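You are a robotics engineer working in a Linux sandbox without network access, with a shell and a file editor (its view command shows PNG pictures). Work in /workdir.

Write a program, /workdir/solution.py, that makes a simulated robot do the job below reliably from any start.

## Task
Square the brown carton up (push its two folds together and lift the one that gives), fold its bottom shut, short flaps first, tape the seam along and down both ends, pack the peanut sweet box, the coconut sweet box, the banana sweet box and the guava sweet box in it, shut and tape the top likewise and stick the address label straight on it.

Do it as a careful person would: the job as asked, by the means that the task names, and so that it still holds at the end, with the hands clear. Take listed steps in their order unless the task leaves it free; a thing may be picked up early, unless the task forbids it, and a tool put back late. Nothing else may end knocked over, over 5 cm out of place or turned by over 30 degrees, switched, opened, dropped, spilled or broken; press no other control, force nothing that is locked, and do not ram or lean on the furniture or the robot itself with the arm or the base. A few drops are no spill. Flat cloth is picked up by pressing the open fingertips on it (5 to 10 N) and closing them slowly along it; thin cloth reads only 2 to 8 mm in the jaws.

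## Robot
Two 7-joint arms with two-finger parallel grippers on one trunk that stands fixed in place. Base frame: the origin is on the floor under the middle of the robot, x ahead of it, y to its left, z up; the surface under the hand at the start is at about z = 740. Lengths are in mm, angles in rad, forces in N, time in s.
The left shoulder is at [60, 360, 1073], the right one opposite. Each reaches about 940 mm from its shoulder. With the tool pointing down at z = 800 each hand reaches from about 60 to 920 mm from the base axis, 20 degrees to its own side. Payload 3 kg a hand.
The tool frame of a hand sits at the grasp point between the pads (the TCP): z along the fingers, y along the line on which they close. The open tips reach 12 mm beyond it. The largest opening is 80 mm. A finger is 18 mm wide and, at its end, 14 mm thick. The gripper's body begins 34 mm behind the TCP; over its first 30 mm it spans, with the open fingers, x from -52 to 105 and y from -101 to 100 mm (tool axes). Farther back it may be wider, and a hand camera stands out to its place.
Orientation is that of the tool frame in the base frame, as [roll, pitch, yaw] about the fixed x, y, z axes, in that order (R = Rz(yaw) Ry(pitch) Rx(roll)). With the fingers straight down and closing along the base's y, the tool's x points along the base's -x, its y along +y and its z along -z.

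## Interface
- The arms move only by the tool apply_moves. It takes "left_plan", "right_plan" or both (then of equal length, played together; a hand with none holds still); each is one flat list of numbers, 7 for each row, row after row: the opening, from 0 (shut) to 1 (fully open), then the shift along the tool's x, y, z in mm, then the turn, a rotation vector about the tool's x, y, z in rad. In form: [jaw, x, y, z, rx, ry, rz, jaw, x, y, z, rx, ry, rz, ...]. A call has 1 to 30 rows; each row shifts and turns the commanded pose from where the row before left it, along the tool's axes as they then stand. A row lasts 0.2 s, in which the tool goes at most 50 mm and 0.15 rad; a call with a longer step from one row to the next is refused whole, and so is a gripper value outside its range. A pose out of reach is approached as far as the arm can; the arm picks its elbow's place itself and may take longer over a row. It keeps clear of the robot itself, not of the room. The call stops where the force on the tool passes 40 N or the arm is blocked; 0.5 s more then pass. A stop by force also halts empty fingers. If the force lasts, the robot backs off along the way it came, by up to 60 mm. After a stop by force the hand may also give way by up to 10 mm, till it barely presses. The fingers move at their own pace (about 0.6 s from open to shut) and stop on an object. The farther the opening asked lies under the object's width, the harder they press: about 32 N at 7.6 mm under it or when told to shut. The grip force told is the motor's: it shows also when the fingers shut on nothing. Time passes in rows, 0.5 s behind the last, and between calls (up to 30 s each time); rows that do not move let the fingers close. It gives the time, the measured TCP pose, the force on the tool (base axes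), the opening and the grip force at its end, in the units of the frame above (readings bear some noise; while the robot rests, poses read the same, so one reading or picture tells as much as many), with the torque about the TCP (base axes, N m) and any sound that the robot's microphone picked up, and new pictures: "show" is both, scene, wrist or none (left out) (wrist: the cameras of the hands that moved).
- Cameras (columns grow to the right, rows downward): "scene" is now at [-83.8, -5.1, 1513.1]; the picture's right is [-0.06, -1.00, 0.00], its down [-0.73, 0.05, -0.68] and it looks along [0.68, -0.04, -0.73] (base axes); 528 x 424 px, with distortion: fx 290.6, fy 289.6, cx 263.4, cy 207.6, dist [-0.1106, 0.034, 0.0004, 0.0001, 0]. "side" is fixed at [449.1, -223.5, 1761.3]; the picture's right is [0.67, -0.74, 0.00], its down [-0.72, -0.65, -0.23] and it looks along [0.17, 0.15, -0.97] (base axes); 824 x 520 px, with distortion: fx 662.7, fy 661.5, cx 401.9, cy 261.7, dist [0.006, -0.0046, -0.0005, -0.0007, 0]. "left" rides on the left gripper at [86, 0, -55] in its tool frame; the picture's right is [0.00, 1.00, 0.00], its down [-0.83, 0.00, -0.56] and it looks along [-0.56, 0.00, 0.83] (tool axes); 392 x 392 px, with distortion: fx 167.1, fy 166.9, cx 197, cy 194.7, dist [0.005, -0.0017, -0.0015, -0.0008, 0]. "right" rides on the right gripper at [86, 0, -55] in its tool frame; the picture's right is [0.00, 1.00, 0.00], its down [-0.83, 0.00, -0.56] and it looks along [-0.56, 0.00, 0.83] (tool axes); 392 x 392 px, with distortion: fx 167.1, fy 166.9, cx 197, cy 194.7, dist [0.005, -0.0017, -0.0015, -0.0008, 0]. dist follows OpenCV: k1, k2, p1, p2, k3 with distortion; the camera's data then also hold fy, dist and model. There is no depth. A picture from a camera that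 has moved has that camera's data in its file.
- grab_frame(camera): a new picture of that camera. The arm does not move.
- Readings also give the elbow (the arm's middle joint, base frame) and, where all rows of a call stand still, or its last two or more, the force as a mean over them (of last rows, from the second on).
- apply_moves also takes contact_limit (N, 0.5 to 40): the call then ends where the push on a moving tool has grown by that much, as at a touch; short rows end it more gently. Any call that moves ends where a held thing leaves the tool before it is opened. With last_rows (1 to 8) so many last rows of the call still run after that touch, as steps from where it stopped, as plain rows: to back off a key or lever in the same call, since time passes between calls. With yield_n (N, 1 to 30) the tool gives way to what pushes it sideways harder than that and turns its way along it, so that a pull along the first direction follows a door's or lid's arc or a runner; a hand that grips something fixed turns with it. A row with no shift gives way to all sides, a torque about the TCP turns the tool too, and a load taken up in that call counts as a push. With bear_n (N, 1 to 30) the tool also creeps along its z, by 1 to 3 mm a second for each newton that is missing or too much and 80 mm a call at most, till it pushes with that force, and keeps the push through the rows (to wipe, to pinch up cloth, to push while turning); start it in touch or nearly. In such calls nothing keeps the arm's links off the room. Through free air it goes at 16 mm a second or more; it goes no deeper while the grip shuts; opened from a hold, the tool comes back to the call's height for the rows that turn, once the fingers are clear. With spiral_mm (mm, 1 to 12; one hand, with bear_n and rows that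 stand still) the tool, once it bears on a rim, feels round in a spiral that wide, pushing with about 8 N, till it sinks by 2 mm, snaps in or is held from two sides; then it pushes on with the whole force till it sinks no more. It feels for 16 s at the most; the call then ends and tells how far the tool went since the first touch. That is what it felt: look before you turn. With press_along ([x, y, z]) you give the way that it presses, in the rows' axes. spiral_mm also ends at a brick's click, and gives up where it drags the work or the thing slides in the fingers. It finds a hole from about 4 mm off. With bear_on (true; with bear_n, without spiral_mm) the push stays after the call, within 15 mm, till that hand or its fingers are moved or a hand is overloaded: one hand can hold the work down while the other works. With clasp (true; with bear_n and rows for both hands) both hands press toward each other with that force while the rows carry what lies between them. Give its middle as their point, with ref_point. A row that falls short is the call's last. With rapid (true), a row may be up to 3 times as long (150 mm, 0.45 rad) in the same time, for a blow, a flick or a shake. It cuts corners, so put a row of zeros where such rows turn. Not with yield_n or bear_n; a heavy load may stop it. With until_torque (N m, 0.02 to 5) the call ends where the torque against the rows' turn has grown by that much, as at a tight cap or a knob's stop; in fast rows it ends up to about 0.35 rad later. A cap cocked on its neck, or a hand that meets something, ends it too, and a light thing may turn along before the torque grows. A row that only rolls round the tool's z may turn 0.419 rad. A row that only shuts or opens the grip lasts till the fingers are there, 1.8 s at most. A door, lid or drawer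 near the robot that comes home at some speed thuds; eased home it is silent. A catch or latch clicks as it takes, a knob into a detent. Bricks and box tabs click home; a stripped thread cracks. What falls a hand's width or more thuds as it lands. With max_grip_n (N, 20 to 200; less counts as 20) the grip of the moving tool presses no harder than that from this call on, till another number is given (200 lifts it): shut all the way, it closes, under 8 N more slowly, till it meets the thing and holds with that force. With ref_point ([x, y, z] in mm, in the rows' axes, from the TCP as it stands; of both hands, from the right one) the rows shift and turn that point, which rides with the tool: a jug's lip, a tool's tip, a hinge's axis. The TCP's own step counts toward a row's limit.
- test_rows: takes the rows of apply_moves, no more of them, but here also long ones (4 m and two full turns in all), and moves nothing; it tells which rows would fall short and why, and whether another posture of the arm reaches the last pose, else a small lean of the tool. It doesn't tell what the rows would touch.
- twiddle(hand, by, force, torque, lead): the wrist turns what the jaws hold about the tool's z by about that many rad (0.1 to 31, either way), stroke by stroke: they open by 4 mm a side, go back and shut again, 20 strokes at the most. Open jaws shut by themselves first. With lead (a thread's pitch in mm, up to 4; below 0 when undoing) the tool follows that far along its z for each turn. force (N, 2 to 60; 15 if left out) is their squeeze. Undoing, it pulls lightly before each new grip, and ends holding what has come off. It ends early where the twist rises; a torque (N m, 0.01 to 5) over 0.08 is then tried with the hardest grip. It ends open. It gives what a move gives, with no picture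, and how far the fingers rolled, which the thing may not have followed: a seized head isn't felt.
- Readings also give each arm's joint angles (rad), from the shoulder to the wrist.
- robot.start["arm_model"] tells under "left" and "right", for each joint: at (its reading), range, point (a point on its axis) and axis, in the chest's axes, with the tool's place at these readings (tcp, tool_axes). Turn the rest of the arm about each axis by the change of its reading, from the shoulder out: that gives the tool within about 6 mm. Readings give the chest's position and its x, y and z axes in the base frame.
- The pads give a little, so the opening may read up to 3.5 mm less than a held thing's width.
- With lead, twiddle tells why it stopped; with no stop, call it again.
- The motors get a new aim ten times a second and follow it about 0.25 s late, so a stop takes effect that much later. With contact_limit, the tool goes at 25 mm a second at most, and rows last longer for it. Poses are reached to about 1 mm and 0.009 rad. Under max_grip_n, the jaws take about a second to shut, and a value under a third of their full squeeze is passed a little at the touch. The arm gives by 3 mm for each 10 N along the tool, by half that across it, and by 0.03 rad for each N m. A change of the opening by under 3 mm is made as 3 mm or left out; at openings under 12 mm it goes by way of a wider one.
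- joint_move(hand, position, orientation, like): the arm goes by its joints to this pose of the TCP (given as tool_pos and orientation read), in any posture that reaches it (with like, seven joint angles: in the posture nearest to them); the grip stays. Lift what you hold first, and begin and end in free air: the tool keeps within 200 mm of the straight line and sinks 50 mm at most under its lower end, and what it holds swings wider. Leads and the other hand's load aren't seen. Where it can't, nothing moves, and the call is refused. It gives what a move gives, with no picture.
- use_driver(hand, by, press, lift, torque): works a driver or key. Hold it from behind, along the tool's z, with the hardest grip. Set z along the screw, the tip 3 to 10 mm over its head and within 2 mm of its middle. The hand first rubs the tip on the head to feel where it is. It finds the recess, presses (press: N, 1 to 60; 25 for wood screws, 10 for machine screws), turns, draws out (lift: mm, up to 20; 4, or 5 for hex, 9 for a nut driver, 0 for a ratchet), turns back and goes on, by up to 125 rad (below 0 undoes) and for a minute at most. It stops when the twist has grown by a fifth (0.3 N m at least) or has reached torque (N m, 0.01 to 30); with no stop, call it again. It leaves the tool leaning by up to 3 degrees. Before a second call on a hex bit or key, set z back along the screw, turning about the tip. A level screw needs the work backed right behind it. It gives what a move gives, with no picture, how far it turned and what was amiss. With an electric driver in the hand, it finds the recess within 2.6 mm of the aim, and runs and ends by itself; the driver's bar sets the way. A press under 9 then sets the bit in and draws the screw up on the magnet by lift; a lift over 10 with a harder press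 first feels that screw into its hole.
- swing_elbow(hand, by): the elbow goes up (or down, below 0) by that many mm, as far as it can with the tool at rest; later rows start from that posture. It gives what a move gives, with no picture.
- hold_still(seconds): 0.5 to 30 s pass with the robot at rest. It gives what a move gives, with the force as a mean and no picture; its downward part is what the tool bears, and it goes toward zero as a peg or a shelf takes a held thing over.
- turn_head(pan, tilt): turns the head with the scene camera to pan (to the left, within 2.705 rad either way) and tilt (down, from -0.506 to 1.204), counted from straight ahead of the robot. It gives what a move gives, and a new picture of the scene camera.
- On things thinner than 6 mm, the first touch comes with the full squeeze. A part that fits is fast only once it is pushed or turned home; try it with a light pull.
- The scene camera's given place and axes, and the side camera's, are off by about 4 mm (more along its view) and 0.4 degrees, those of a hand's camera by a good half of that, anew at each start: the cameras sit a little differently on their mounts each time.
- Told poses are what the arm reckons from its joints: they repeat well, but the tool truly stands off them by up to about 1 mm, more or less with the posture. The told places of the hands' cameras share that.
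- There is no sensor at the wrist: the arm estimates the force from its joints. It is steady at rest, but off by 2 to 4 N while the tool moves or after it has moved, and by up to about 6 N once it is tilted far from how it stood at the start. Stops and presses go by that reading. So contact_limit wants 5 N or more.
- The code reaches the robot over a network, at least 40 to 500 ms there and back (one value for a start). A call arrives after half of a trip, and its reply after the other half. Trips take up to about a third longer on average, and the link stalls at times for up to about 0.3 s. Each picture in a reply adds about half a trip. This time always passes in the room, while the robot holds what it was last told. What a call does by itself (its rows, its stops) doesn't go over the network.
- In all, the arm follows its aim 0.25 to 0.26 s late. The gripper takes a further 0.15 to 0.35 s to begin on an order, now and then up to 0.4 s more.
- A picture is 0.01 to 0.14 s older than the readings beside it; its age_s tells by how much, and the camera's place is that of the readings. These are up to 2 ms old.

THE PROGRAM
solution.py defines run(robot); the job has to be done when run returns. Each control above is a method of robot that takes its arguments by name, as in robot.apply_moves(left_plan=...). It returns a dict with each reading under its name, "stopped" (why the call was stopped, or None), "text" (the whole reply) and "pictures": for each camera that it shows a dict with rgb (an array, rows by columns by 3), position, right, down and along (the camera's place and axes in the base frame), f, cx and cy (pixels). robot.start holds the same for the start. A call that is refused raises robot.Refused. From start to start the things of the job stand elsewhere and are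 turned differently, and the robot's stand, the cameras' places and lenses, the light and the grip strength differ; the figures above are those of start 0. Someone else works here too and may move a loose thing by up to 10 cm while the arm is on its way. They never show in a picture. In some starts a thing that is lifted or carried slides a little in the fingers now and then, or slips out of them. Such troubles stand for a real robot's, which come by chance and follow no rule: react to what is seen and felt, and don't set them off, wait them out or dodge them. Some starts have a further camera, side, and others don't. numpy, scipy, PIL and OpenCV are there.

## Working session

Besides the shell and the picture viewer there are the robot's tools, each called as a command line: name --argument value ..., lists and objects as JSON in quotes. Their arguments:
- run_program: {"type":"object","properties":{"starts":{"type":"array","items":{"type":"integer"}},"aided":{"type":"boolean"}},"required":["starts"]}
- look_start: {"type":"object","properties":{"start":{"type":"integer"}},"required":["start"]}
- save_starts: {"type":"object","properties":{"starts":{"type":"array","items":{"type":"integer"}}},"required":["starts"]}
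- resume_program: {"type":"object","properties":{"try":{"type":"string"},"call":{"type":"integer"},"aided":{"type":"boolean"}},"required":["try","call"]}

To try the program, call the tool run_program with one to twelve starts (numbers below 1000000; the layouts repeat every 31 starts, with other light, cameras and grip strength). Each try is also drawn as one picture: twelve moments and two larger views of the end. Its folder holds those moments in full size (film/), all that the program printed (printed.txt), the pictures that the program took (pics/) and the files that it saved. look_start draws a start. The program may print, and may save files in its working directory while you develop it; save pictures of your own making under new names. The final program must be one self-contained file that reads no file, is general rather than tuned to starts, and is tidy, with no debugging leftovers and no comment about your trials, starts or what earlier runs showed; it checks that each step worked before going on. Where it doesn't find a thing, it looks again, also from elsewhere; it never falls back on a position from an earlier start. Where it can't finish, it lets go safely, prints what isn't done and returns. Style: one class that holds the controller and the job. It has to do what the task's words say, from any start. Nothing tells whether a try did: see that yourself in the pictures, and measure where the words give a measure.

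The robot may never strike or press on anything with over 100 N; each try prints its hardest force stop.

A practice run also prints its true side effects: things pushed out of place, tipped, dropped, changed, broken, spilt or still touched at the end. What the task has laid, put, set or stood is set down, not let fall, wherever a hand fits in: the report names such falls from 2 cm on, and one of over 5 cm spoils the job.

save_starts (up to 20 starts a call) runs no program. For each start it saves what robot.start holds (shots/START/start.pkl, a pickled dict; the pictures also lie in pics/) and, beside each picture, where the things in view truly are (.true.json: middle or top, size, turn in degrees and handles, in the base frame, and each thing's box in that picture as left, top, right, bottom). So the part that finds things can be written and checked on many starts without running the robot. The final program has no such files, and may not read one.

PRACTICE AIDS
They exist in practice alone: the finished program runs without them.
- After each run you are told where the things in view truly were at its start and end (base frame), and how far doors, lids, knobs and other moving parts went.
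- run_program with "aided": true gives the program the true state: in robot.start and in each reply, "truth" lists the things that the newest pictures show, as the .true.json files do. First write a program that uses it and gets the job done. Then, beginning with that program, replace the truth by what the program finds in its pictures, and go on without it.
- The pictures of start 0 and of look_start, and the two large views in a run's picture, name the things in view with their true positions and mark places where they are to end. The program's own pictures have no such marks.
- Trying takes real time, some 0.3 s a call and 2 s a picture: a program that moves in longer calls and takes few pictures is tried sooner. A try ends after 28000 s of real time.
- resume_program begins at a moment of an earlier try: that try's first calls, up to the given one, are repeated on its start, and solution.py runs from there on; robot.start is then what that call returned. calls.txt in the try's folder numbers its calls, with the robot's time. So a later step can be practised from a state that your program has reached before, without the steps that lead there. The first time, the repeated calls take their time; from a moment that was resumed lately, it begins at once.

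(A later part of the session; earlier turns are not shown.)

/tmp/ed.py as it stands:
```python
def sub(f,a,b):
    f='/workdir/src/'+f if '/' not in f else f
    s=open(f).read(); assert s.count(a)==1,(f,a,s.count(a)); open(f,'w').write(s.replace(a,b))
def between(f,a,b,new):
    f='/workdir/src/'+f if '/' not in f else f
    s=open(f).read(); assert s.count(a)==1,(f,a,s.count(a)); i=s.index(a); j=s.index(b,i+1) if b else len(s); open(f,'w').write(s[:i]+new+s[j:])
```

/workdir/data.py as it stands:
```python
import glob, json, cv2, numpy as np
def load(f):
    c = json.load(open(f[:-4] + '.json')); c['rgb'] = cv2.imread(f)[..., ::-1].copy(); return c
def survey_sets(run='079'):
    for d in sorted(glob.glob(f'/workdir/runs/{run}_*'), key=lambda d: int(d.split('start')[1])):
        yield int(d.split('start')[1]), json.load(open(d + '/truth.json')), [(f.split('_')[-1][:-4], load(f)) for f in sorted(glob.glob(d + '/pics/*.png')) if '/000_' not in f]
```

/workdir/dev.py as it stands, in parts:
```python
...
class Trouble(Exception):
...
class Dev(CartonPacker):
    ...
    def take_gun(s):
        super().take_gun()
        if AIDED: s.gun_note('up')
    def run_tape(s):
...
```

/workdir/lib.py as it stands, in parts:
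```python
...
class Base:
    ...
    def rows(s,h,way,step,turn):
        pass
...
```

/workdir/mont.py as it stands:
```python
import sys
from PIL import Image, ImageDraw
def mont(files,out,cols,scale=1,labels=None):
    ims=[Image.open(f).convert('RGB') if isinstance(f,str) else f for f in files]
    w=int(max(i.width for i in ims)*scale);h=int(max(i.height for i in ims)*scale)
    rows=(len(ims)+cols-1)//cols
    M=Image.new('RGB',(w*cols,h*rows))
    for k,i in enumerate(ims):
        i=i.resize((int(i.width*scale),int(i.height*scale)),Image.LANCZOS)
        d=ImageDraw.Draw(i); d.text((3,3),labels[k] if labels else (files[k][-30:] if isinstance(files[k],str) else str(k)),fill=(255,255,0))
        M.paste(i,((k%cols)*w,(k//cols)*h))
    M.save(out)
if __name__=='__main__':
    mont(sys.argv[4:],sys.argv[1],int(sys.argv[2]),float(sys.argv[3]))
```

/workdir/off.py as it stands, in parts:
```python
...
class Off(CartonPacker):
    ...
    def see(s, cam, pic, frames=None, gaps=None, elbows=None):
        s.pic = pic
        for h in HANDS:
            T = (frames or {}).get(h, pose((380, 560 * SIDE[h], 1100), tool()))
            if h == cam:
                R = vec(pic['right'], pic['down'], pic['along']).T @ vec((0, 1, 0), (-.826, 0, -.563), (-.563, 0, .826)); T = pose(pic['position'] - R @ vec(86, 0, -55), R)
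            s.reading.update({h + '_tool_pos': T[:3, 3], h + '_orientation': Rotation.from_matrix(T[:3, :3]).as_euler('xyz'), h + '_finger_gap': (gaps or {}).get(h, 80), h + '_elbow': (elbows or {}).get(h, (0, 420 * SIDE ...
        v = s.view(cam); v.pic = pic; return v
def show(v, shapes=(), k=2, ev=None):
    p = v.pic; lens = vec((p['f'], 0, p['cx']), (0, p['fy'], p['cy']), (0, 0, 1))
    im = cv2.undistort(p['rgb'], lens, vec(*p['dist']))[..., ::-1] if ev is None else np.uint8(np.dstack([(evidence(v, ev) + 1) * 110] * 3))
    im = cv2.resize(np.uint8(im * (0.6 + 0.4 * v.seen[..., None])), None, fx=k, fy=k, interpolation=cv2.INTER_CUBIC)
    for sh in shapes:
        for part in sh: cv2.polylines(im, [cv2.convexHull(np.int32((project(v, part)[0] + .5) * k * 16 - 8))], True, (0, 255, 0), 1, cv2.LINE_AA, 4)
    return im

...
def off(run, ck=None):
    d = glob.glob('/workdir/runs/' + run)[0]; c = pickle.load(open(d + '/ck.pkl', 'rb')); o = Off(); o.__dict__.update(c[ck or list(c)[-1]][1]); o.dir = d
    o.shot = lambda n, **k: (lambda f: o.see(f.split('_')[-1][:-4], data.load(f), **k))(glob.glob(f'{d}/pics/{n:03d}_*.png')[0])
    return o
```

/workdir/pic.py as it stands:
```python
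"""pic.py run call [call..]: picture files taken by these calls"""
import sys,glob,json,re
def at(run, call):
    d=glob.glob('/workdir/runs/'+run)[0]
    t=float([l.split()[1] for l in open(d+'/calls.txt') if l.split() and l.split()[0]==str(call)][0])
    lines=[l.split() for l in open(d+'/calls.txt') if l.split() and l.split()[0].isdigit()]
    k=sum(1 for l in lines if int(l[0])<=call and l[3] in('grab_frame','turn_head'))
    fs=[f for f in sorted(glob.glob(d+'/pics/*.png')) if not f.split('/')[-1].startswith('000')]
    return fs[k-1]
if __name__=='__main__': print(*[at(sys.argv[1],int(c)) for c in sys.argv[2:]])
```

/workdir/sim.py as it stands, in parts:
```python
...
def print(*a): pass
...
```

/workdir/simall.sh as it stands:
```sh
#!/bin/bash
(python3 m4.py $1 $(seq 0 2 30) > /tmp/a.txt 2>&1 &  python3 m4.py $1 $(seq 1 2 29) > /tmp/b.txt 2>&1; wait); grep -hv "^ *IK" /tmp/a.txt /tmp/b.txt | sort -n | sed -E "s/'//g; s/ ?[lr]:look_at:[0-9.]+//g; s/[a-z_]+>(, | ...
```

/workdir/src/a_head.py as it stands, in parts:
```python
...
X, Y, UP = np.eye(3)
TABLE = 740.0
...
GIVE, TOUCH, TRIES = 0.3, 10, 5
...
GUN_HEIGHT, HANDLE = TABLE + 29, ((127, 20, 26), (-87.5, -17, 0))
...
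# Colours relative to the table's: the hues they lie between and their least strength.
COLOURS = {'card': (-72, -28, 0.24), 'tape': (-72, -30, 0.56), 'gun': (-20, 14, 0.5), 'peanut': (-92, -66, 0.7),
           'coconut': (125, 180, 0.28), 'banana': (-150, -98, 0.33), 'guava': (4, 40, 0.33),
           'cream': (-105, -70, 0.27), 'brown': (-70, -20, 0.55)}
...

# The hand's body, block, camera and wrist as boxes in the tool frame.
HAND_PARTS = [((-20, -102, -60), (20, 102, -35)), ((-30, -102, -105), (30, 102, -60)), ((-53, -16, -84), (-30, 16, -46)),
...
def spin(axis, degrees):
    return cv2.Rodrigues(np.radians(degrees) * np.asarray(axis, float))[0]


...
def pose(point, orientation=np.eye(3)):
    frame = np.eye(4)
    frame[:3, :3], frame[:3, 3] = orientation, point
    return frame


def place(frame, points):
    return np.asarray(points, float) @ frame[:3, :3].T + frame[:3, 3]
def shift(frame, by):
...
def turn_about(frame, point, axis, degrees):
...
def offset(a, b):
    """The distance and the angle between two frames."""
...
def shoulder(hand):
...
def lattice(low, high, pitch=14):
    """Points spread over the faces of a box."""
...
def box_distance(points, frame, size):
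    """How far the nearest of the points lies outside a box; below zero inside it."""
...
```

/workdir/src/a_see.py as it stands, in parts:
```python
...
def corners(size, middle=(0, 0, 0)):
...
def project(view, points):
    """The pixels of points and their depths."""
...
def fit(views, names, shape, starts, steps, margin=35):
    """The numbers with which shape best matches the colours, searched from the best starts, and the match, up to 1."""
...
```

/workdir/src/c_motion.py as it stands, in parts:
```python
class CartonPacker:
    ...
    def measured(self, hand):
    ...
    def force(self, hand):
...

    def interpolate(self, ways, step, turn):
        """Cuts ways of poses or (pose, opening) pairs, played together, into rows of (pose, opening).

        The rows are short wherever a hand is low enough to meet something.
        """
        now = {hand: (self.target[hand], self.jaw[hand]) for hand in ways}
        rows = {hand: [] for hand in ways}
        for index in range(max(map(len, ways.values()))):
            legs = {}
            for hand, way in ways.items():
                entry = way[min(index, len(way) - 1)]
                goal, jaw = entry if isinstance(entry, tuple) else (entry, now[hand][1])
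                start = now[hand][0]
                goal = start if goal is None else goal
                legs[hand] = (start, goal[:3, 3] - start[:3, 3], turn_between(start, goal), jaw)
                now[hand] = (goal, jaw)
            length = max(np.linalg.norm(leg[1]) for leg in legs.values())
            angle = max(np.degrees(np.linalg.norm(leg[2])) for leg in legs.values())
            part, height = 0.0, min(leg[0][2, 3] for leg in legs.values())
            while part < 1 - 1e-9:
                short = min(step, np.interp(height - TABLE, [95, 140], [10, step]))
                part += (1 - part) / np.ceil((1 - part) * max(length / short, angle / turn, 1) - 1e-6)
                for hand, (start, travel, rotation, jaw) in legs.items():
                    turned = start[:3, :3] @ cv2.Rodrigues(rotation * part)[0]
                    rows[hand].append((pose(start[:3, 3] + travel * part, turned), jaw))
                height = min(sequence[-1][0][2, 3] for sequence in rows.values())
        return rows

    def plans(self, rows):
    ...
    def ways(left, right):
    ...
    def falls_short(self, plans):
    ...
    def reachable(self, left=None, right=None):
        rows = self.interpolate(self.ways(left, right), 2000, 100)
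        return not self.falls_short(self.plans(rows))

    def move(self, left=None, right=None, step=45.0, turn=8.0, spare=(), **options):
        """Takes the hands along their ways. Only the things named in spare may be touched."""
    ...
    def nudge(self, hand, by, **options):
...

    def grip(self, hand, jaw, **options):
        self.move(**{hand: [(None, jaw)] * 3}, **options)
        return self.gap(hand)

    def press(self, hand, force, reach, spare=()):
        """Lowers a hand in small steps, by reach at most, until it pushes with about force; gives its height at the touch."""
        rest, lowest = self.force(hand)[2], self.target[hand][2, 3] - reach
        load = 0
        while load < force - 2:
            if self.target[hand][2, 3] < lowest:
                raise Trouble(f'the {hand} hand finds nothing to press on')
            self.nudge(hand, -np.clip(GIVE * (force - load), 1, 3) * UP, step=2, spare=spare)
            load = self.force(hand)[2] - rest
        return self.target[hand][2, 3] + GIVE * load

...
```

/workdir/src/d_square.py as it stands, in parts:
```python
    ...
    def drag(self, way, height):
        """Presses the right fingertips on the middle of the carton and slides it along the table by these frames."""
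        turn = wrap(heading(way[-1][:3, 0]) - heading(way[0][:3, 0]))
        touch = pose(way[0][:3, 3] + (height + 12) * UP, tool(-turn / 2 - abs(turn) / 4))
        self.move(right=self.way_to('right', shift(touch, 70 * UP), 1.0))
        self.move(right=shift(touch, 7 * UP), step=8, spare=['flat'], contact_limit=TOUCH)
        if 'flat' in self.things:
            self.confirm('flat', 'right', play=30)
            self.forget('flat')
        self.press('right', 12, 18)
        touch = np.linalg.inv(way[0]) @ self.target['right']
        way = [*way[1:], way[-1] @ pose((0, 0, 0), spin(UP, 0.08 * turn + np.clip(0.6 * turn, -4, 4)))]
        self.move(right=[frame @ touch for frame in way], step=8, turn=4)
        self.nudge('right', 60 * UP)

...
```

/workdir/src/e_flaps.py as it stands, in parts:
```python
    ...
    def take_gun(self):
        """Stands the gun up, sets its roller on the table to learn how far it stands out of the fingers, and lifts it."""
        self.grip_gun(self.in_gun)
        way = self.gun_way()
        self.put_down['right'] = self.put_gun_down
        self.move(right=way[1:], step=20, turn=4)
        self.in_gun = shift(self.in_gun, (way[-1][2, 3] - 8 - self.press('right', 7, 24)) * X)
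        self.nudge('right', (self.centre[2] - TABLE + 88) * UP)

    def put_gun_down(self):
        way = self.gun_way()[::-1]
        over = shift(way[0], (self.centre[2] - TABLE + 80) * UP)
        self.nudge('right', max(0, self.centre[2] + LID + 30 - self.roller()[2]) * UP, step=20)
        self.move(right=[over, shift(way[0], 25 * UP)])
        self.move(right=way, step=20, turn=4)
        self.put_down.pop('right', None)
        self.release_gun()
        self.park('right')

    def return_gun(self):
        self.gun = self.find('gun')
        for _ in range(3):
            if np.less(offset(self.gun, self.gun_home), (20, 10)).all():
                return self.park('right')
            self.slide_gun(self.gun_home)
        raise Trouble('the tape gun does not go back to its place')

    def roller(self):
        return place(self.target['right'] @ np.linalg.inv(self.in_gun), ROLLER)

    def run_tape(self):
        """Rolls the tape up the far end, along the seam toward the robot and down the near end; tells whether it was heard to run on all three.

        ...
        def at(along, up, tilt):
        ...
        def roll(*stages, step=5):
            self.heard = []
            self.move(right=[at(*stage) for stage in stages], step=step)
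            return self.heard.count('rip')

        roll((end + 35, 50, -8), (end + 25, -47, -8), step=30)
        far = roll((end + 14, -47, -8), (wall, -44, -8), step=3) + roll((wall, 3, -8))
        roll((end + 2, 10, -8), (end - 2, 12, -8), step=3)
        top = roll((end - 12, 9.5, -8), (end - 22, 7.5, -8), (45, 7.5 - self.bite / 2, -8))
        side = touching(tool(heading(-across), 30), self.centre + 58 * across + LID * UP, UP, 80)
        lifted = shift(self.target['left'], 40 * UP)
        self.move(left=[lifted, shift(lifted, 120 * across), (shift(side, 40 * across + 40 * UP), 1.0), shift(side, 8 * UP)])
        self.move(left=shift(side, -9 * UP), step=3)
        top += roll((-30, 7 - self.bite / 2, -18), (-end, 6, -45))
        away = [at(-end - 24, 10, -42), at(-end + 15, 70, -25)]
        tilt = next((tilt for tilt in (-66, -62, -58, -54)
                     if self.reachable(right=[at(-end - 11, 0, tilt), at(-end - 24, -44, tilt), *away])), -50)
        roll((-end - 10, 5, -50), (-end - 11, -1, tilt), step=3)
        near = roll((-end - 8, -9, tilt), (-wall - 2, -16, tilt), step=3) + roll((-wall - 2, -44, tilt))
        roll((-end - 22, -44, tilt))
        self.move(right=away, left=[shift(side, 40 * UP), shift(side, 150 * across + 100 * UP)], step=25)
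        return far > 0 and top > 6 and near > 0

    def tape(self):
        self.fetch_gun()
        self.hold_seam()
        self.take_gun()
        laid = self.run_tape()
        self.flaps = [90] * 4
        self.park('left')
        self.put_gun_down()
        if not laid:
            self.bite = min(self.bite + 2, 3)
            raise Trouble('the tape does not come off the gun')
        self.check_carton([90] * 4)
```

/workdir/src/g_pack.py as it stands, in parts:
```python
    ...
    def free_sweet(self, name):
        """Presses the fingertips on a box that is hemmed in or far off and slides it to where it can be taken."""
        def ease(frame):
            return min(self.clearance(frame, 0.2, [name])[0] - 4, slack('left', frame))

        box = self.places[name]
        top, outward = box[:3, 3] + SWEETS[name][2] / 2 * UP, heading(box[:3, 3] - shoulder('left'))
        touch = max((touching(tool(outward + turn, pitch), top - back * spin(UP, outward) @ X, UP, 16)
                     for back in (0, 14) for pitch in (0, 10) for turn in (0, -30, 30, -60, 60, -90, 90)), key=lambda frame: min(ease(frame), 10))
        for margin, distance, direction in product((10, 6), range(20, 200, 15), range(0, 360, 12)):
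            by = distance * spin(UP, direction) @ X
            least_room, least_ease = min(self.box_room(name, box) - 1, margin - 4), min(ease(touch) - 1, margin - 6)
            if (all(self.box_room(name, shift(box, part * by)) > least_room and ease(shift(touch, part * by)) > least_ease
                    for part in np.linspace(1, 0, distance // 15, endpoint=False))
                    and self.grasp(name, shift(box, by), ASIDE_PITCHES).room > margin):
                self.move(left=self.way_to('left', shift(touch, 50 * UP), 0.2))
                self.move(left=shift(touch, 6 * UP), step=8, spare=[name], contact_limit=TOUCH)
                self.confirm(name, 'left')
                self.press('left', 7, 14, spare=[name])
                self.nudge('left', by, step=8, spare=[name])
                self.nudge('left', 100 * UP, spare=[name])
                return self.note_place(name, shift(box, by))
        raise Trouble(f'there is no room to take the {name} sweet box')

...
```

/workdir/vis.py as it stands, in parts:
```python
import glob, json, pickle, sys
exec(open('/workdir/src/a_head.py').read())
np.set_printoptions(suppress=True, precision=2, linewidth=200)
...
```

```bash
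cd /workdir && cat > /tmp/e1.py <<'E'
exec(open('/tmp/ed.py').read())
sub('c_motion.py',"def interpolate(self, ways, step, turn):","def interpolate(self, ways, step, turn, low_step=10):")
sub('c_motion.py',"[10, step]))","[low_step, step]))")
sub('c_motion.py',"""        rows = self.interpolate(self.ways(left, right), 2000, 100)
        return not self.falls_short(self.plans(rows))
""","""        rows = self.interpolate(self.ways(left, right), 2000, 100, 2000)
        return not self.falls_short(self.plans({hand: every[::-((len(every) + 29) // 30)][::-1] for hand, every in rows.items()}))
""")
sub('c_motion.py',"""    def grip(self, hand, jaw""","""    def bear(self, hand, way, **options):
        \"\"\"Takes a hand that bears on something along a way, and carries on after a jolt that has passed.\"\"\"
        for _ in range(3):
            try:
                return self.move(**{hand: way}, **options)
            except Trouble as trouble:
                if 'force on the tool' not in str(trouble) or np.linalg.norm(self.force(hand)) > 25:
                    raise
                way = way[np.argmin([sum(offset(frame, self.target[hand])) for frame in way]):]
        return self.move(**{hand: way}, **options)

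    def grip(self, hand, jaw""")
sub('c_motion.py',"self.nudge(hand, -np.clip(GIVE * (force - load), 1, 3) * UP, step=2, spare=spare)","self.bear(hand, [shift(self.target[hand], -np.clip(GIVE * (force - load), 1, 3) * UP)], step=2, spare=spare)")
sub('d_square.py',"self.move(right=[frame @ touch for frame in way], step=8, turn=4)","self.bear('right', [frame @ touch for frame in way], step=8, turn=4)")
sub('g_pack.py',"self.nudge('left', by, step=8, spare=[name])","self.bear('left', [shift(self.target['left'], part * by) for part in np.linspace(0, 1, distance // 8)], step=9, spare=[name])")
E
python3 /tmp/e1.py; sed -n '/STEP tape/,$p' runs/093_start65/out.txt | cut -c1-200 | head -50; python3 mont.py v/m.png 4 1 $(python3 pic.py 093_start65 336 366 442) $(python3 pic.py 093_start88 583)
```

```text
STEP tape call 301 t 437
  #304 see gun True 0.94 [ 766.8 -648.7] 15.0 err [-1.2 -0.7] -0.0
  #318 confirm:711<grip_gun:1086 gun [-0.9 -0.2 -0.3] 0.97
  #321 confirm:711<grip_gun:1088 gun [ 1.8  0.9 -0.1] 0.98
  #336 gun up in_gun [-45.1 -17.5   7. ] centre [ -2.   -0.4 -11.6] handle [-95.1 -17.4 -19.2] droop -4.7 42.1
  tape False rrrrrs
  #366 gun after in_gun [-45.1 -17.5   7. ] centre [-0.8 -0.7 -1.7] handle [-89.5 -17.2 -31.9] droop -18.8 42.2
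  MOVED red tape gun [ 713. -563.  826.]@558.7 -> [ 769. -648.  773.]@562.6 yaw 15.0 tilt 6
TROUBLE 383 tape:1217<persist:1497 the tape does not come off the gun
    left [ 430.1  340.1 1060.2] [0.021, -0.541, 0.031, 2.632, 0.021, 1.049, 0.037]
    right [ 431.  -458.7 1058.3] [-0.241, -0.496, -0.017, 2.602, -0.01, 1.028, -0.251]
  #403 fit_carton:747<fit_carton:1600 card [ 581.6 -179.9    0.5   92.2   87.4   89.9   87. ] 0.90
      err [ 0.1 -0.4  0.8] 0.1 th=90 kB=90 kt=1 fB=90 ft=1 lB=90 rB=90
  #406 see gun True 0.95 [ 766.8 -650. ] 15.4 err [-0.2 -1. ] -0.6
  #420 confirm:711<grip_gun:1086 gun [-1.8 -0.1 -0.1] 0.97
  #423 confirm:711<grip_gun:1088 gun [0.1 1.1 0.3] 0.98
  #442 gun up in_gun [-41.1 -17.5   7. ] centre [-0.6 -0.1  1. ] handle [-94.6 -17.9   0.2] droop -0.5 41.9
  tape True rrrrrrrrrrrrrrrs
  #472 gun after in_gun [-41.1 -17.5   7. ] centre [-0.8 -0.4  0.5] handle [-95.  -16.2   0. ] droop -0.3 42.0
  MOVED red tape gun [ 474. -180. 1139.]@702.7 -> [ 648. -373.  775.]@705.9 yaw -168.0 tilt 7
TROUBLE 479 put_gun_down:1155<tape:1214 stopped in row 11 (right hand): the held thing left the tool
    left [ 430.2  340.3 1060.3] [0.016, -0.543, 0.037, 2.634, 0.021, 1.047, 0.038]
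    right [ 633.5 -476.1 1047.7] [-0.67, 0.693, 0.12, 1.611, 1.251, 2.061, 0.826]
  MOVED red tape gun [ 648. -373.  775.]@705.9 -> [ 640. -362.  769.]@707.5 yaw -170.0 tilt 0
  #499 fit_carton:747<fit_carton:1600 card [ 583.  -181.4    0.3  113.9  155.8  113.2  101.6] 0.90
      err [-1.  -1.7  0.9] -0.5 th=90 kB=90 fB=90 ft=1 lB=90 rB=90
  #502 see gun False 0.00 [ 766.8 -650. ] 15.4 err [ 126.8 -288. ] 5.4
  #506 see gun False 0.37 [ 766.8 -650. ] 15.4 err [ 126.8 -288. ] 5.4
  #508 see gun False 0.23 [ 766.8 -650. ] 15.4 err [ 126.8 -288. ] 5.4
  #510 see gun True 0.49 [ 633.3 -359.5] -172.9 err [-6.7  2.5] -2.9
  #513 see gun True 0.94 [ 637.2 -361.5] -170.3 err [-2.8  0.5] -0.3
REFUSED test_rows plan must be a list of 7 to 210 entries
  #534 fit_carton:747<fit_carton:1600 card [ 583.6 -181.1    0.5   93.7   95.5   86.5   94. ] 0.90
      err [-0.4 -1.4  0.9] -0.3 th=90 kB=90 fB=90 ft=1 lB=90 rB=90
  #537 see gun True 0.95 [ 637.1 -361.4] -170.6 err [-2.9  0.6] -0.6
REFUSED test_rows plan must be a list of 7 to 210 entries
  #559 fit_carton:747<fit_carton:1600 card [ 583.6 -181.2    0.6   95.1   91.2   91.9   91.5] 0.90
      err [-0.4 -1.5  0.9] -0.3 th=90 kB=90 fB=90 ft=1 lB=90 rB=90
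  #562 see gun True 0.95 [ 636.6 -361.3] -170.4 err [-3.4  0.7] -0.4
REFUSED test_rows plan must be a list of 7 to 210 entries
[square_up #76 free_sweet:1312 stopped in row 1 (left hand): the force on the tool passed its limit at 40 ] [tape #383 tape:1217 the tape does not come off the gun] [tape #479 put_gun_down:1155 stoppe
```

View /workdir/v/m.png

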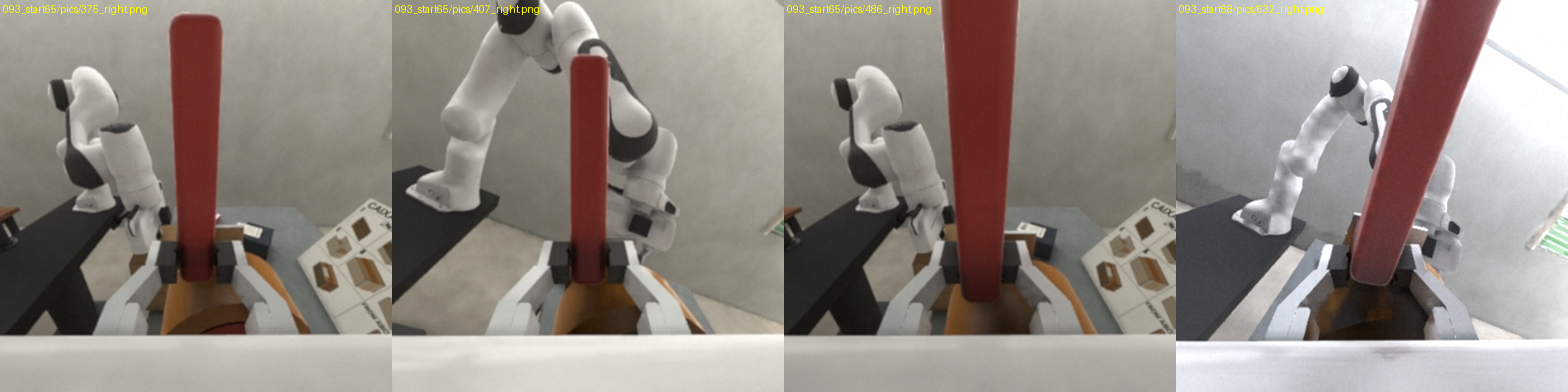

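```bash
cd /workdir && cat > /tmp/g1.py <<'E'
exec(open('off.py').read()); import pic
tiles=[]
for d in sorted(glob.glob('runs/093_*')):
    run=d[5:]; ck=pickle.load(open(d+'/ck.pkl','rb'))
    for l in open(d+'/out.txt'):
        m=re.match(r'\s*#(\d+) gun (\w+) in_gun \[(.*?)\] centre \[(.*?)\] handle \[(.*?)\] droop (\S+)',l)
        if not m: continue
        o=off(run); c=int(m[1]); g=np.array(m[3].split(),float); ce=np.array(m[4].split(),float); h=np.array(m[5].split(),float)
        o.in_gun=pose(g,o.in_gun[:3,:3])
        view=o.see('right',data.load(pic.at(run,c)),gaps={'right':22}); hand=o.measured('right'); view.seen[:]=1
        handle=lattice(*corners(*HANDLE)[[0,-1]],6)
        def held(along,out,droop): return shift(turn_about(o.in_gun,o.in_gun[:3,3],Y,droop),(along,0,out))
        def shape(*n):
            p=place(hand@np.linalg.inv(held(*n)),handle); return [p[project(view,p)[1]>16]]
        t=time.time(); n,match=fit([view],['gun'],shape,[(0,0,0),(0,12,0),(0,12,-12)],(3,3,3))
        print(run,c,m[2],n,'%.2f'%match,'true along %.1f out %.1f droop %s'%(-(ce[0]+h[0]+95)/2,-(ce[2]+h[2])/2,m[6]),'%.1fs'%(time.time()-t))
        if run[-2:] in('65','88','62'): tiles.append(show(view,[shape(*n)],1))
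while len(tiles)%4: tiles.append(tiles[0]*0)
cv2.imwrite('v/m.png',np.vstack([np.hstack(tiles[i:i+4]) for i in range(0,len(tiles),4)]))
E
python3 /tmp/g1.py
```

```text
Traceback (most recent call last):
  File "/tmp/g1.py", line 15, in <module>
    t=time.time(); n,match=fit([view],['gun'],shape,[(0,0,0),(0,12,0),(0,12,-12)],(3,3,3))
                           ~~~^^^^^^^^^^^^^^^^^^^^^^^^^^^^^^^^^^^^^^^^^^^^^^^^^^^^^^^^^^^^
  File "<string>", line 305, in fit
  File "<string>", line 305, in <genexpr>
  File "<string>", line 301, in improve
  File "<string>", line 301, in <lambda>
  File "<string>", line 280, in score
cv2.error: OpenCV(4.12.0) /io/opencv/modules/imgproc/src/drawing.cpp:2404: error: (-215:Assertion failed) points.checkVector(2, CV_32S) >= 0 in function 'fillConvexPoly'
```

```bash
cd /workdir && sed -i 's/return \[p\[project(view,p)\[1\]>16\]\]/dd=project(view,p)[1]; return [p[dd>min(16,np.median(dd))]]/' /tmp/g1.py && python3 /tmp/g1.py
```

```text
093_start62 454 up [-435.827  755.844  -26.344] 0.92 true along -1.4 out 0.9 droop -0.5 0.1s
093_start62 484 after [-133.333  103.      61.333] -1.00 true along -0.3 out 0.6 droop -0.1 0.1s
093_start62 774 up [-133.333  103.      61.333] -1.00 true along -0.1 out -0.2 droop -1.2 0.1s
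093_start62 804 after [-133.333  103.      61.333] -1.00 true along 0.8 out 0.2 droop -0.5 0.1s
093_start65 336 up [ 6.317 12.49   7.633] 0.94 true along 1.0 out 15.4 droop -4.7 0.1s
093_start65 366 after [ 8.554 14.644 20.382] 0.93 true along -2.4 out 16.8 droop -18.8 0.1s
093_start65 442 up [ 0.423 -1.26   2.086] 0.96 true along 0.1 out -0.6 droop -0.5 0.1s
093_start65 472 after [-1.765  1.409  3.812] 0.96 true along 0.4 out -0.2 droop -0.3 0.1s
093_start66 278 up [32.102  0.194  3.431] 0.84 true along 0.2 out 0.0 droop -0.8 0.1s
093_start66 308 after [ 7.476 10.107 -5.982] 0.85 true along -0.1 out 0.0 droop -0.7 0.1s
093_start66 601 up [27.152  1.032  3.087] 0.85 true along -0.2 out 0.7 droop -0.8 0.1s
093_start66 631 after [ 7.233  8.045 -6.888] 0.78 true along 0.4 out 0.1 droop -0.5 0.1s
093_start69 253 up [-3.87   1.043 -0.951] 0.88 true along -0.9 out -0.0 droop -0.7 0.1s
093_start69 283 after [ 2.706 -1.698  1.793] 0.95 true along 1.5 out -0.6 droop -1.2 0.1s
093_start69 359 up [-0.566 -0.778  0.059] 0.87 true along 0.4 out 0.4 droop -0.5 0.1s
093_start69 389 after [ 1.354 -1.189  1.185] 0.96 true along 0.1 out 0.6 droop -0.2 0.1s
093_start69 675 up [-4.393  0.13  -1.982] 0.86 true along -0.3 out -0.8 droop -0.4 0.1s
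093_start69 705 after [ 0.649 -1.421  0.734] 0.95 true along 0.1 out -0.6 droop -0.1 0.1s
093_start71 344 up [ 0.573 -0.494  2.17 ] 0.97 true along -1.0 out 0.8 droop -0.4 0.1s
093_start71 374 after [0.224 0.7   4.314] 0.97 true along -1.0 out 1.6 droop -0.5 0.1s
093_start71 658 up [ 0.745 -1.168  2.13 ] 0.97 true along -0.6 out -0.1 droop -1.2 0.1s
093_start71 688 after [ 0.457 -0.583  3.513] 0.98 true along 0.5 out 0.7 droop -0.7 0.1s
093_start88 448 up [7.734 3.167 3.051] 0.86 true along -1.4 out -0.8 droop -0.5 0.1s
093_start88 553 up [13.566  2.151  7.273] 0.83 true along 1.3 out -0.1 droop -0.4 0.1s
093_start88 583 after [-99.593 109.811  -8.054] 0.48 true along 14.9 out -3.1 droop 5.7 0.1s
```

View /workdir/v/m.png

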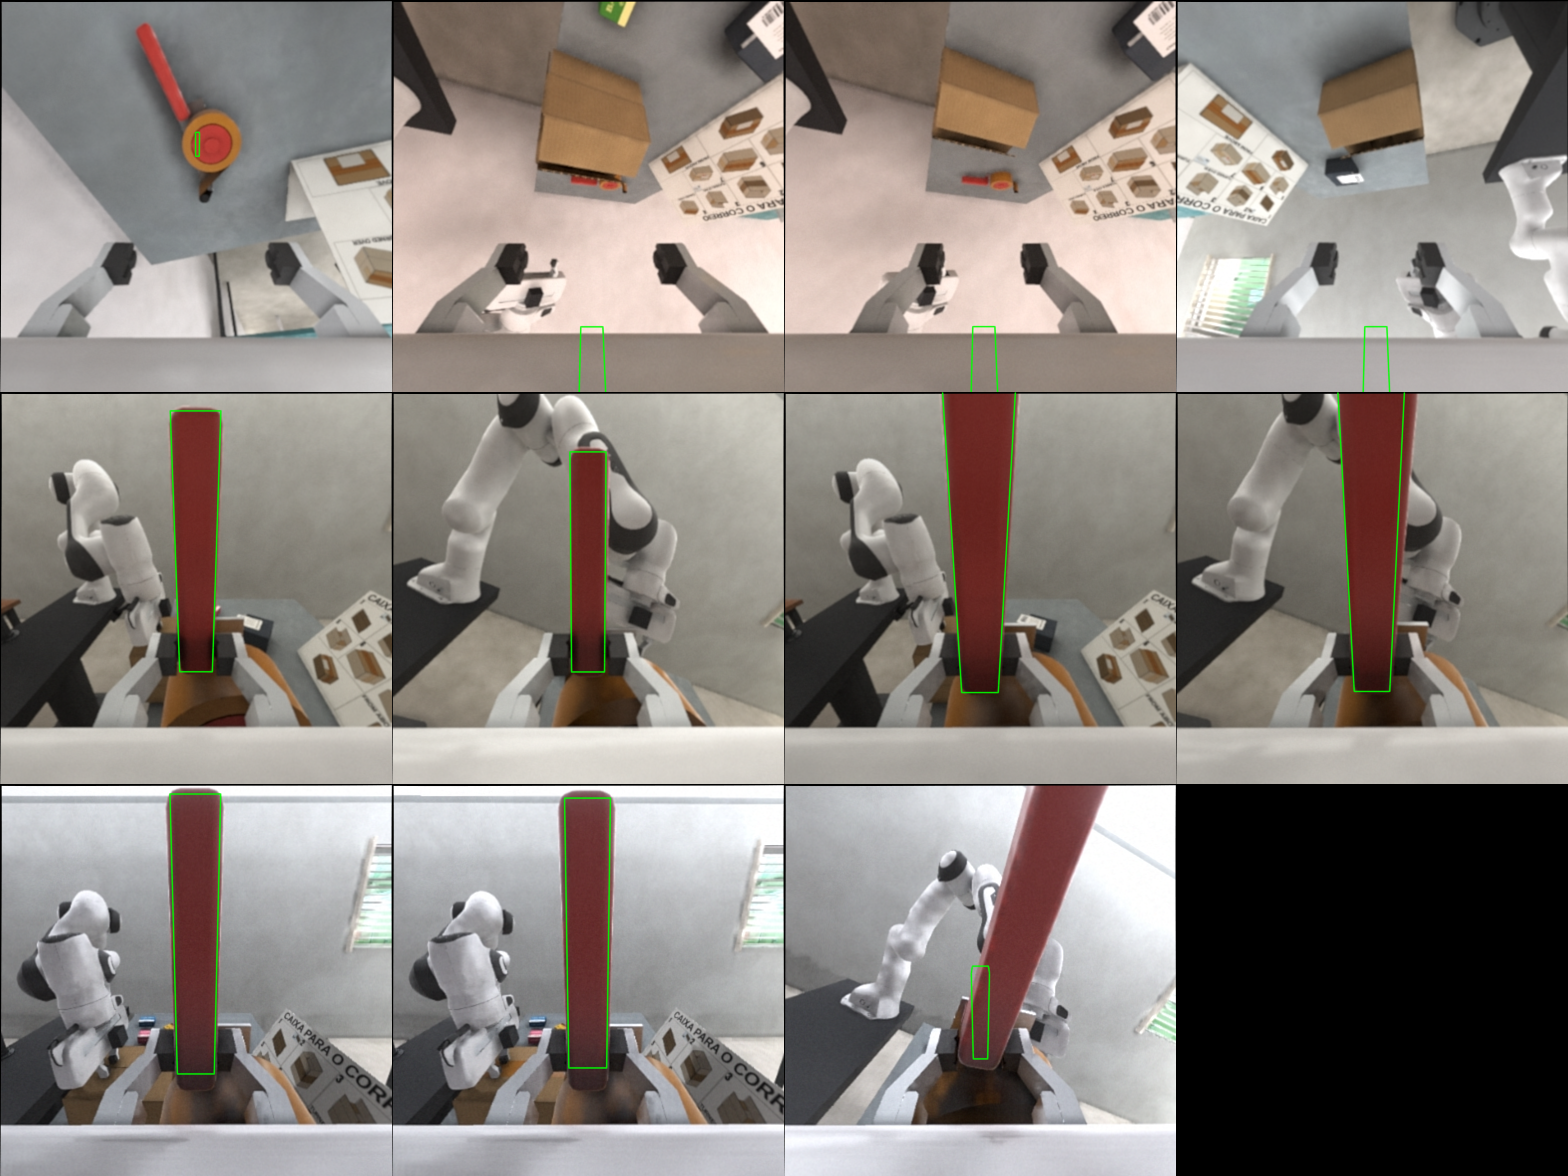

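```bash
cd /workdir && python3 - <<'E'
s=open('/tmp/g1.py').read()
s=s.replace("def held(along,out,droop): return shift(turn_about(o.in_gun,o.in_gun[:3,3],Y,droop),(along,0,out))","def held(out,droop,twist): return shift(turn_about(turn_about(o.in_gun,o.in_gun[:3,3],UP,twist),o.in_gun[:3,3],Y,droop),(0,0,out))")
s=s.replace("[(0,0,0),(0,12,0),(0,12,-12)]","[(0,0,0),(12,8,0)]").replace("in('65','88','62')","in('66','88')").replace("1))\nwhile","1)); tiles.append(show(view,[],1,['gun']))\nwhile").replace("if not m: continue","if not m or run[-2:]=='62': continue")
s=s.replace("cv2.imwrite('v/m.png',np.vstack([np.hstack(tiles[i:i+4]) for i in range(0,len(tiles),4)]))","cv2.imwrite('v/m.png',cv2.resize(np.vstack([np.hstack(tiles[i:i+4]) for i in range(0,len(tiles),4)]),None,fx=.6,fy=.6))")
open('/tmp/g1.py','w').write(s)
E
python3 /tmp/g1.py
```

```text
093_start65 336 up [17.646  1.134  0.181] 0.92 true along 1.0 out 15.4 droop -4.7 0.1s
093_start65 366 after [20.973 12.29   0.536] 0.91 true along -2.4 out 16.8 droop -18.8 0.1s
093_start65 442 up [-1.034  1.512  0.241] 0.97 true along 0.1 out -0.6 droop -0.5 0.1s
093_start65 472 after [-0.464  0.405  0.985] 0.97 true along 0.4 out -0.2 droop -0.3 0.1s
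093_start66 278 up [ 8.841 -3.368  0.248] 0.77 true along 0.2 out 0.0 droop -0.8 0.1s
093_start66 308 after [ 7.644 -2.937  0.626] 0.88 true along -0.1 out 0.0 droop -0.7 0.1s
093_start66 601 up [ 8.269 -2.919  0.245] 0.80 true along -0.2 out 0.7 droop -0.8 0.1s
093_start66 631 after [ 4.411 -1.235  1.059] 0.87 true along 0.4 out 0.1 droop -0.5 0.1s
093_start69 253 up [-1.131  1.541 -0.828] 0.96 true along -0.9 out -0.0 droop -0.7 0.1s
093_start69 283 after [-0.085  0.565  0.257] 0.97 true along 1.5 out -0.6 droop -1.2 0.1s
093_start69 359 up [-0.939  1.269 -0.8  ] 0.96 true along 0.4 out 0.4 droop -0.5 0.1s
093_start69 389 after [-0.337  0.464  0.067] 0.96 true along 0.1 out 0.6 droop -0.2 0.1s
093_start69 675 up [-1.444  1.295 -0.791] 0.96 true along -0.3 out -0.8 droop -0.4 0.1s
093_start69 705 after [-1.327  0.664  0.217] 0.96 true along 0.1 out -0.6 droop -0.1 0.1s
093_start71 344 up [-0.03   1.826  0.005] 0.97 true along -1.0 out 0.8 droop -0.4 0.1s
093_start71 374 after [0.509 0.686 0.769] 0.97 true along -1.0 out 1.6 droop -0.5 0.1s
093_start71 658 up [-0.852  1.706  0.003] 0.96 true along -0.6 out -0.1 droop -1.2 0.1s
093_start71 688 after [-0.729  1.023  0.552] 0.97 true along 0.5 out 0.7 droop -0.7 0.1s
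093_start88 448 up [10.486 -5.082 -0.057] 0.85 true along -1.4 out -0.8 droop -0.5 0.1s
093_start88 553 up [14.091 -6.396  0.029] 0.80 true along 1.3 out -0.1 droop -0.4 0.1s
093_start88 583 after [ 16.952 -16.133  15.018] 0.76 true along 14.9 out -3.1 droop 5.7 0.1s
```

View /workdir/v/m.png

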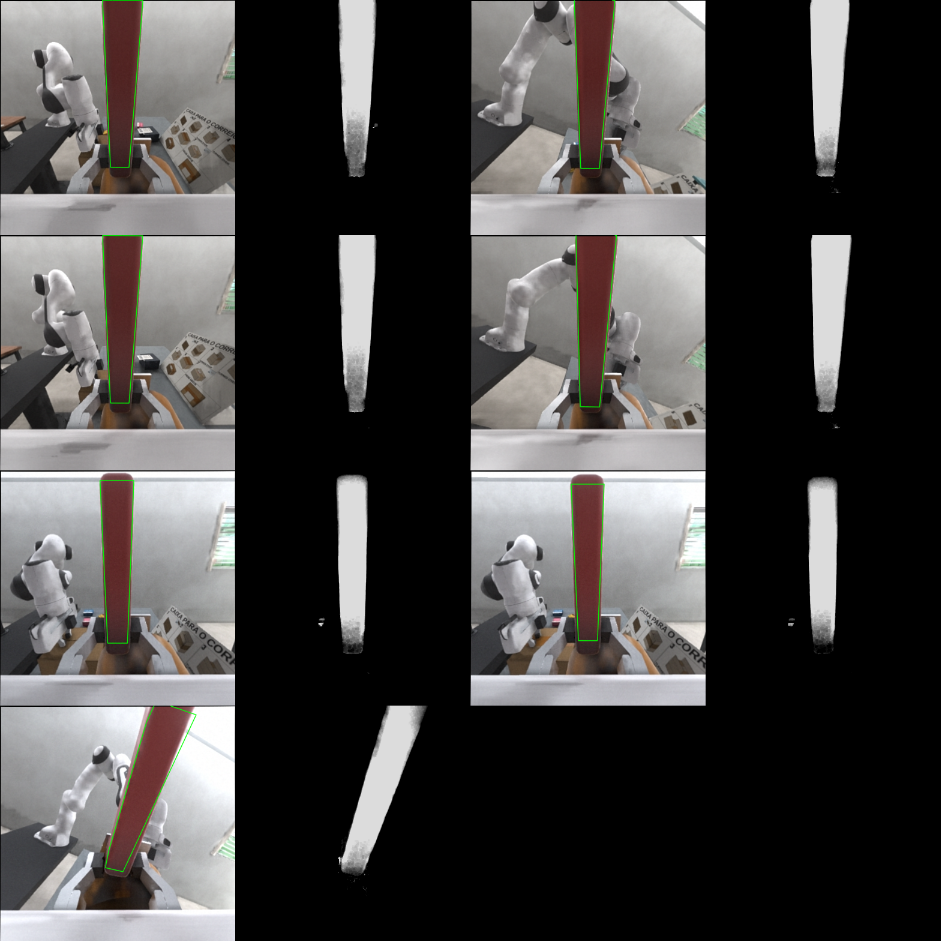

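```bash
cd /workdir && python3 - <<'E'
s=open('/tmp/g1.py').read()
s=s.replace("tiles=[]","tiles=[]; COLOURS['handle']=(-25,25,0.3)").replace("['gun']","['handle']").replace("; view.seen[:]=1","")
open('/tmp/g1.py','w').write(s)
E
python3 /tmp/g1.py; sed -i 's/hand=o.measured(.right.)/hand=o.measured("right"); view.seen[:]=1/' /tmp/g1.py; echo; python3 /tmp/g1.py
```

```text
093_start65 336 up [15.365  1.301  0.203] 0.94 true along 1.0 out 15.4 droop -4.7 0.1s
093_start65 366 after [18.464 11.565  0.275] 0.95 true along -2.4 out 16.8 droop -18.8 0.1s
093_start65 442 up [-2.452  1.046  0.214] 0.99 true along 0.1 out -0.6 droop -0.5 0.1s
093_start65 472 after [-2.082  0.224  1.021] 0.99 true along 0.4 out -0.2 droop -0.3 0.1s
093_start66 278 up [-1.03   1.679  0.203] 0.98 true along 0.2 out 0.0 droop -0.8 0.1s
093_start66 308 after [-0.611  0.811  0.664] 0.99 true along -0.1 out 0.0 droop -0.7 0.1s
093_start66 601 up [-1.142  1.802  0.221] 0.98 true along -0.2 out 0.7 droop -0.8 0.1s
093_start66 631 after [-1.457  0.92   1.061] 0.99 true along 0.4 out 0.1 droop -0.5 0.1s
093_start69 253 up [-1.842  0.923 -0.755] 0.99 true along -0.9 out -0.0 droop -0.7 0.1s
093_start69 283 after [-0.902 -0.486  0.248] 0.98 true along 1.5 out -0.6 droop -1.2 0.1s
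093_start69 359 up [-1.537  0.678 -0.746] 0.99 true along 0.4 out 0.4 droop -0.5 0.1s
093_start69 389 after [-1.352 -0.297  0.11 ] 0.98 true along 0.1 out 0.6 droop -0.2 0.1s
093_start69 675 up [-2.942  1.325 -0.737] 0.99 true along -0.3 out -0.8 droop -0.4 0.1s
093_start69 705 after [-1.972 -0.357  0.213] 0.98 true along 0.1 out -0.6 droop -0.1 0.1s
093_start71 344 up [-1.391  1.827  0.024] 0.99 true along -1.0 out 0.8 droop -0.4 0.1s
093_start71 374 after [-1.036  0.666  0.825] 0.99 true along -1.0 out 1.6 droop -0.5 0.1s
093_start71 658 up [-2.157  1.792  0.009] 0.99 true along -0.6 out -0.1 droop -1.2 0.1s
093_start71 688 after [-1.803  0.698  0.609] 0.99 true along 0.5 out 0.7 droop -0.7 0.1s
093_start88 448 up [ 0.318 -0.958 -0.062] 0.93 true along -1.4 out -0.8 droop -0.5 0.1s
093_start88 553 up [ 1.451 -1.526 -0.04 ] 0.91 true along 1.3 out -0.1 droop -0.4 0.1s
093_start88 583 after [  5.43  -10.322  13.794] 0.91 true along 14.9 out -3.1 droop 5.7 0.1s

093_start65 336 up [15.164  1.403  0.18 ] 0.94 true along 1.0 out 15.4 droop -4.7 0.1s
093_start65 366 after [18.334 11.963  0.468] 0.93 true along -2.4 out 16.8 droop -18.8 0.1s
093_start65 442 up [-1.993  0.605  0.221] 0.98 true along 0.1 out -0.6 droop -0.5 0.1s
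093_start65 472 after [-1.54  -0.274  0.988] 0.98 true along 0.4 out -0.2 droop -0.3 0.1s
093_start66 278 up [-0.262  1.151  0.189] 0.96 true along 0.2 out 0.0 droop -0.8 0.1s
093_start66 308 after [-0.182  0.526  0.663] 0.97 true along -0.1 out 0.0 droop -0.7 0.1s
093_start66 601 up [-0.301  1.32   0.213] 0.96 true along -0.2 out 0.7 droop -0.8 0.1s
093_start66 631 after [-0.97   0.526  1.037] 0.97 true along 0.4 out 0.1 droop -0.5 0.1s
093_start69 253 up [-1.806  0.857 -0.77 ] 0.98 true along -0.9 out -0.0 droop -0.7 0.1s
093_start69 283 after [-0.941 -0.076  0.298] 0.98 true along 1.5 out -0.6 droop -1.2 0.1s
093_start69 359 up [-1.569  0.592 -0.768] 0.98 true along 0.4 out 0.4 droop -0.5 0.1s
093_start69 389 after [-1.236 -0.25   0.14 ] 0.98 true along 0.1 out 0.6 droop -0.2 0.1s
093_start69 675 up [-2.501  0.756 -0.763] 0.97 true along -0.3 out -0.8 droop -0.4 0.1s
093_start69 705 after [-1.743 -0.295  0.246] 0.98 true along 0.1 out -0.6 droop -0.1 0.1s
093_start71 344 up [-0.922  1.452  0.01 ] 0.98 true along -1.0 out 0.8 droop -0.4 0.1s
093_start71 374 after [-0.475  0.35   0.836] 0.99 true along -1.0 out 1.6 droop -0.5 0.1s
093_start71 658 up [-1.578  1.3    0.01 ] 0.98 true along -0.6 out -0.1 droop -1.2 0.1s
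093_start71 688 after [-1.708  0.642  0.629] 0.98 true along 0.5 out 0.7 droop -0.7 0.1s
093_start88 448 up [ 0.217 -0.904 -0.035] 0.93 true along -1.4 out -0.8 droop -0.5 0.1s
093_start88 553 up [ 1.955 -1.556  0.005] 0.91 true along 1.3 out -0.1 droop -0.4 0.1s
093_start88 583 after [  7.543 -12.005  13.981] 0.89 true along 14.9 out -3.1 droop 5.7 0.1s
```

```bash
cd /workdir && cat > /tmp/e1.py <<'E'
exec(open('/tmp/ed.py').read())
sub('a_head.py',"'tape': (-72, -30, 0.56), 'gun': (-20, 14, 0.5),","'gun': (-20, 14, 0.5), 'handle': (-25, 25, 0.3),")
sub('e_flaps.py',"""        self.nudge('right', (self.centre[2] - TABLE + 88) * UP)

    def put_gun_down(self):
""","""        self.nudge('right', (self.centre[2] - TABLE + 88) * UP)
        if self.gun_has_slid():
            raise Trouble('the tape gun has slid in the fingers')

    def gun_has_slid(self):
        \"\"\"Looks at the handle between the fingers; if it has slid or turned there, notes how it is held now.\"\"\"
        view, hand, handle = self.view('right'), self.measured('right'), lattice(*corners(*HANDLE)[[0, -1]], 6)

        def held(out, droop, twist):
            return pose(self.in_gun[:3, 3] + out * UP, spin(Y, droop) @ spin(UP, twist) @ self.in_gun[:3, :3])

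        def shape(*change):
            points = place(hand @ np.linalg.inv(held(*change)), handle)
            depths = project(view, points)[1]
            return [points[depths > min(16, np.median(depths))]]

        change, match = fit([view], ['handle'], shape, [(0, 0, 0), (12, 8, 0)], (3, 3, 3))
        slid = match > 0.5 and 6 < np.abs(change).max() < 40
        if slid:
            self.in_gun = held(*change)
        return slid

    def put_gun_down(self):
        self.gun_has_slid()
""")
between('e_flaps.py',"        away = [at(-end - 24, 10, -42)","    def tape(self)",'''        away = [at(-end - 24, 10, -42), at(-end + 15, 70, -25)]

        def possible(tilt):
            tail = place(at(-end - 24, -40, tilt) @ np.linalg.inv(self.in_gun), corners(*HANDLE)[:4])
            return (box_distance(tail, pose(shoulder('right')), SHOULDER) > 12
                    and self.reachable(right=[at(-end - 16, 0, tilt), at(-end - 24, -40, tilt), *away]))

        tilt = next(filter(possible, (-66, -62, -58, -54)), -50)
        roll((-end - 12, 6, -50), (-end - 16, -1, tilt), (-end - 14, -9, tilt), step=3)
        whole = 'snap' not in self.heard
        near = roll((-wall - 2, -16, tilt), step=3) + roll((-wall - 2, -40, tilt))
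        roll((-end - 22, -40, tilt))
        self.move(right=away, left=[shift(side, 40 * UP), shift(side, 150 * across + 100 * UP)], step=25)
        return whole and far > 0 and top > 6 and near > 0

''')
sub('e_flaps.py',"""            self.heard = []
            self.move(right=[at(*stage) for stage in stages], step=step)
            return self.heard.count('rip')

        roll((end + 35, 50, -8), (end + 25, -47, -8), step=30)
""","""            before = self.heard.count('rip')
            self.move(right=[at(*stage) for stage in stages], step=step)
            return self.heard.count('rip') - before

        roll((end + 35, 50, -8), (end + 25, -47, -8), step=30)
        self.heard.clear()
""")
sub('e_flaps.py',"""        laid = self.run_tape()
        self.flaps = [90] * 4
""","""        laid, slid = self.run_tape(), self.gun_has_slid()
        self.flaps = [90] * 4
""")
sub('e_flaps.py',"""        if not laid:
""","""        if slid:
            raise Trouble('the tape gun has slid in the fingers')
        if not laid:
""")
sub('a_head.py',"# The hand's body,","# The size of an arm's housing at its shoulder.\nSHOULDER = (125, 265, 400)\n\n# The hand's body,")
E
python3 /tmp/e1.py; sed -i 's/def follow_gun/def gun_has_slid/' sim.py; grep -n "gun_has_slid" sim.py; sed -i "s/        if AIDED: s.gun_note('up')/        if AIDED: s.gun_note('up')/" dev.py; grep -n "STEP\|tape " runs/093_start69/out.txt | head -14;  grep -n "STEP tape" runs/093_start88/out.txt; ./simall.sh 20 | tail -34
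```

```text
1:STEP survey call 0 t 0
27:STEP square_up call 32 t 33
50:STEP stand_up call 124 t 169
57:STEP spread_flaps call 157 t 214
60:STEP fold_short_flaps call 168 t 231
63:STEP fold_long_flaps call 188 t 270
66:STEP tape call 214 t 323
71:  tape False rrrrrrrrrrrr
73:  MOVED red tape gun [ 680. -503.  826.]@440.4 -> [ 721. -565.  770.]@443.6 yaw 14.0 tilt 0
74:TROUBLE 300 tape:1217<persist:1497 the tape does not come off the gun
83:  tape True rrrrrrrrrrrrrrrs
85:  MOVED red tape gun [ 680. -503.  825.]@581.9 -> [ 722. -565.  769.]@585.0 yaw 14.0 tilt 0
88:STEP turn_over call 410 t 596
91:STEP spread_flaps2 call 441 t 638
107:STEP tape call 409 t 519
    r=s.tried(st); name=getattr(st,__name__,pack)
    r=s.tried(st); name=getattr(st,__name__,pack)
  File "/workdir/m4.py", line 9, in <module>
  File "/workdir/m4.py", line 9, in <module>
  File "<string>", line 31, in drag
  File "<string>", line 31, in drag
  File "<string>", line 36, in tried
  File "<string>", line 36, in tried
  File "<string>", line 851, in drag
  File "<string>", line 851, in drag
  File "<string>", line 875, in lay_flat
  File "<string>", line 875, in lay_flat
  File "<string>", line 908, in square_up
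  File "<string>", line 908, in square_up
Traceback (most recent call last):
Traceback (most recent call last):
TypeError: Sim.calibrate() got an unexpected keyword argument play
TypeError: Sim.calibrate() got an unexpected keyword argument play
```

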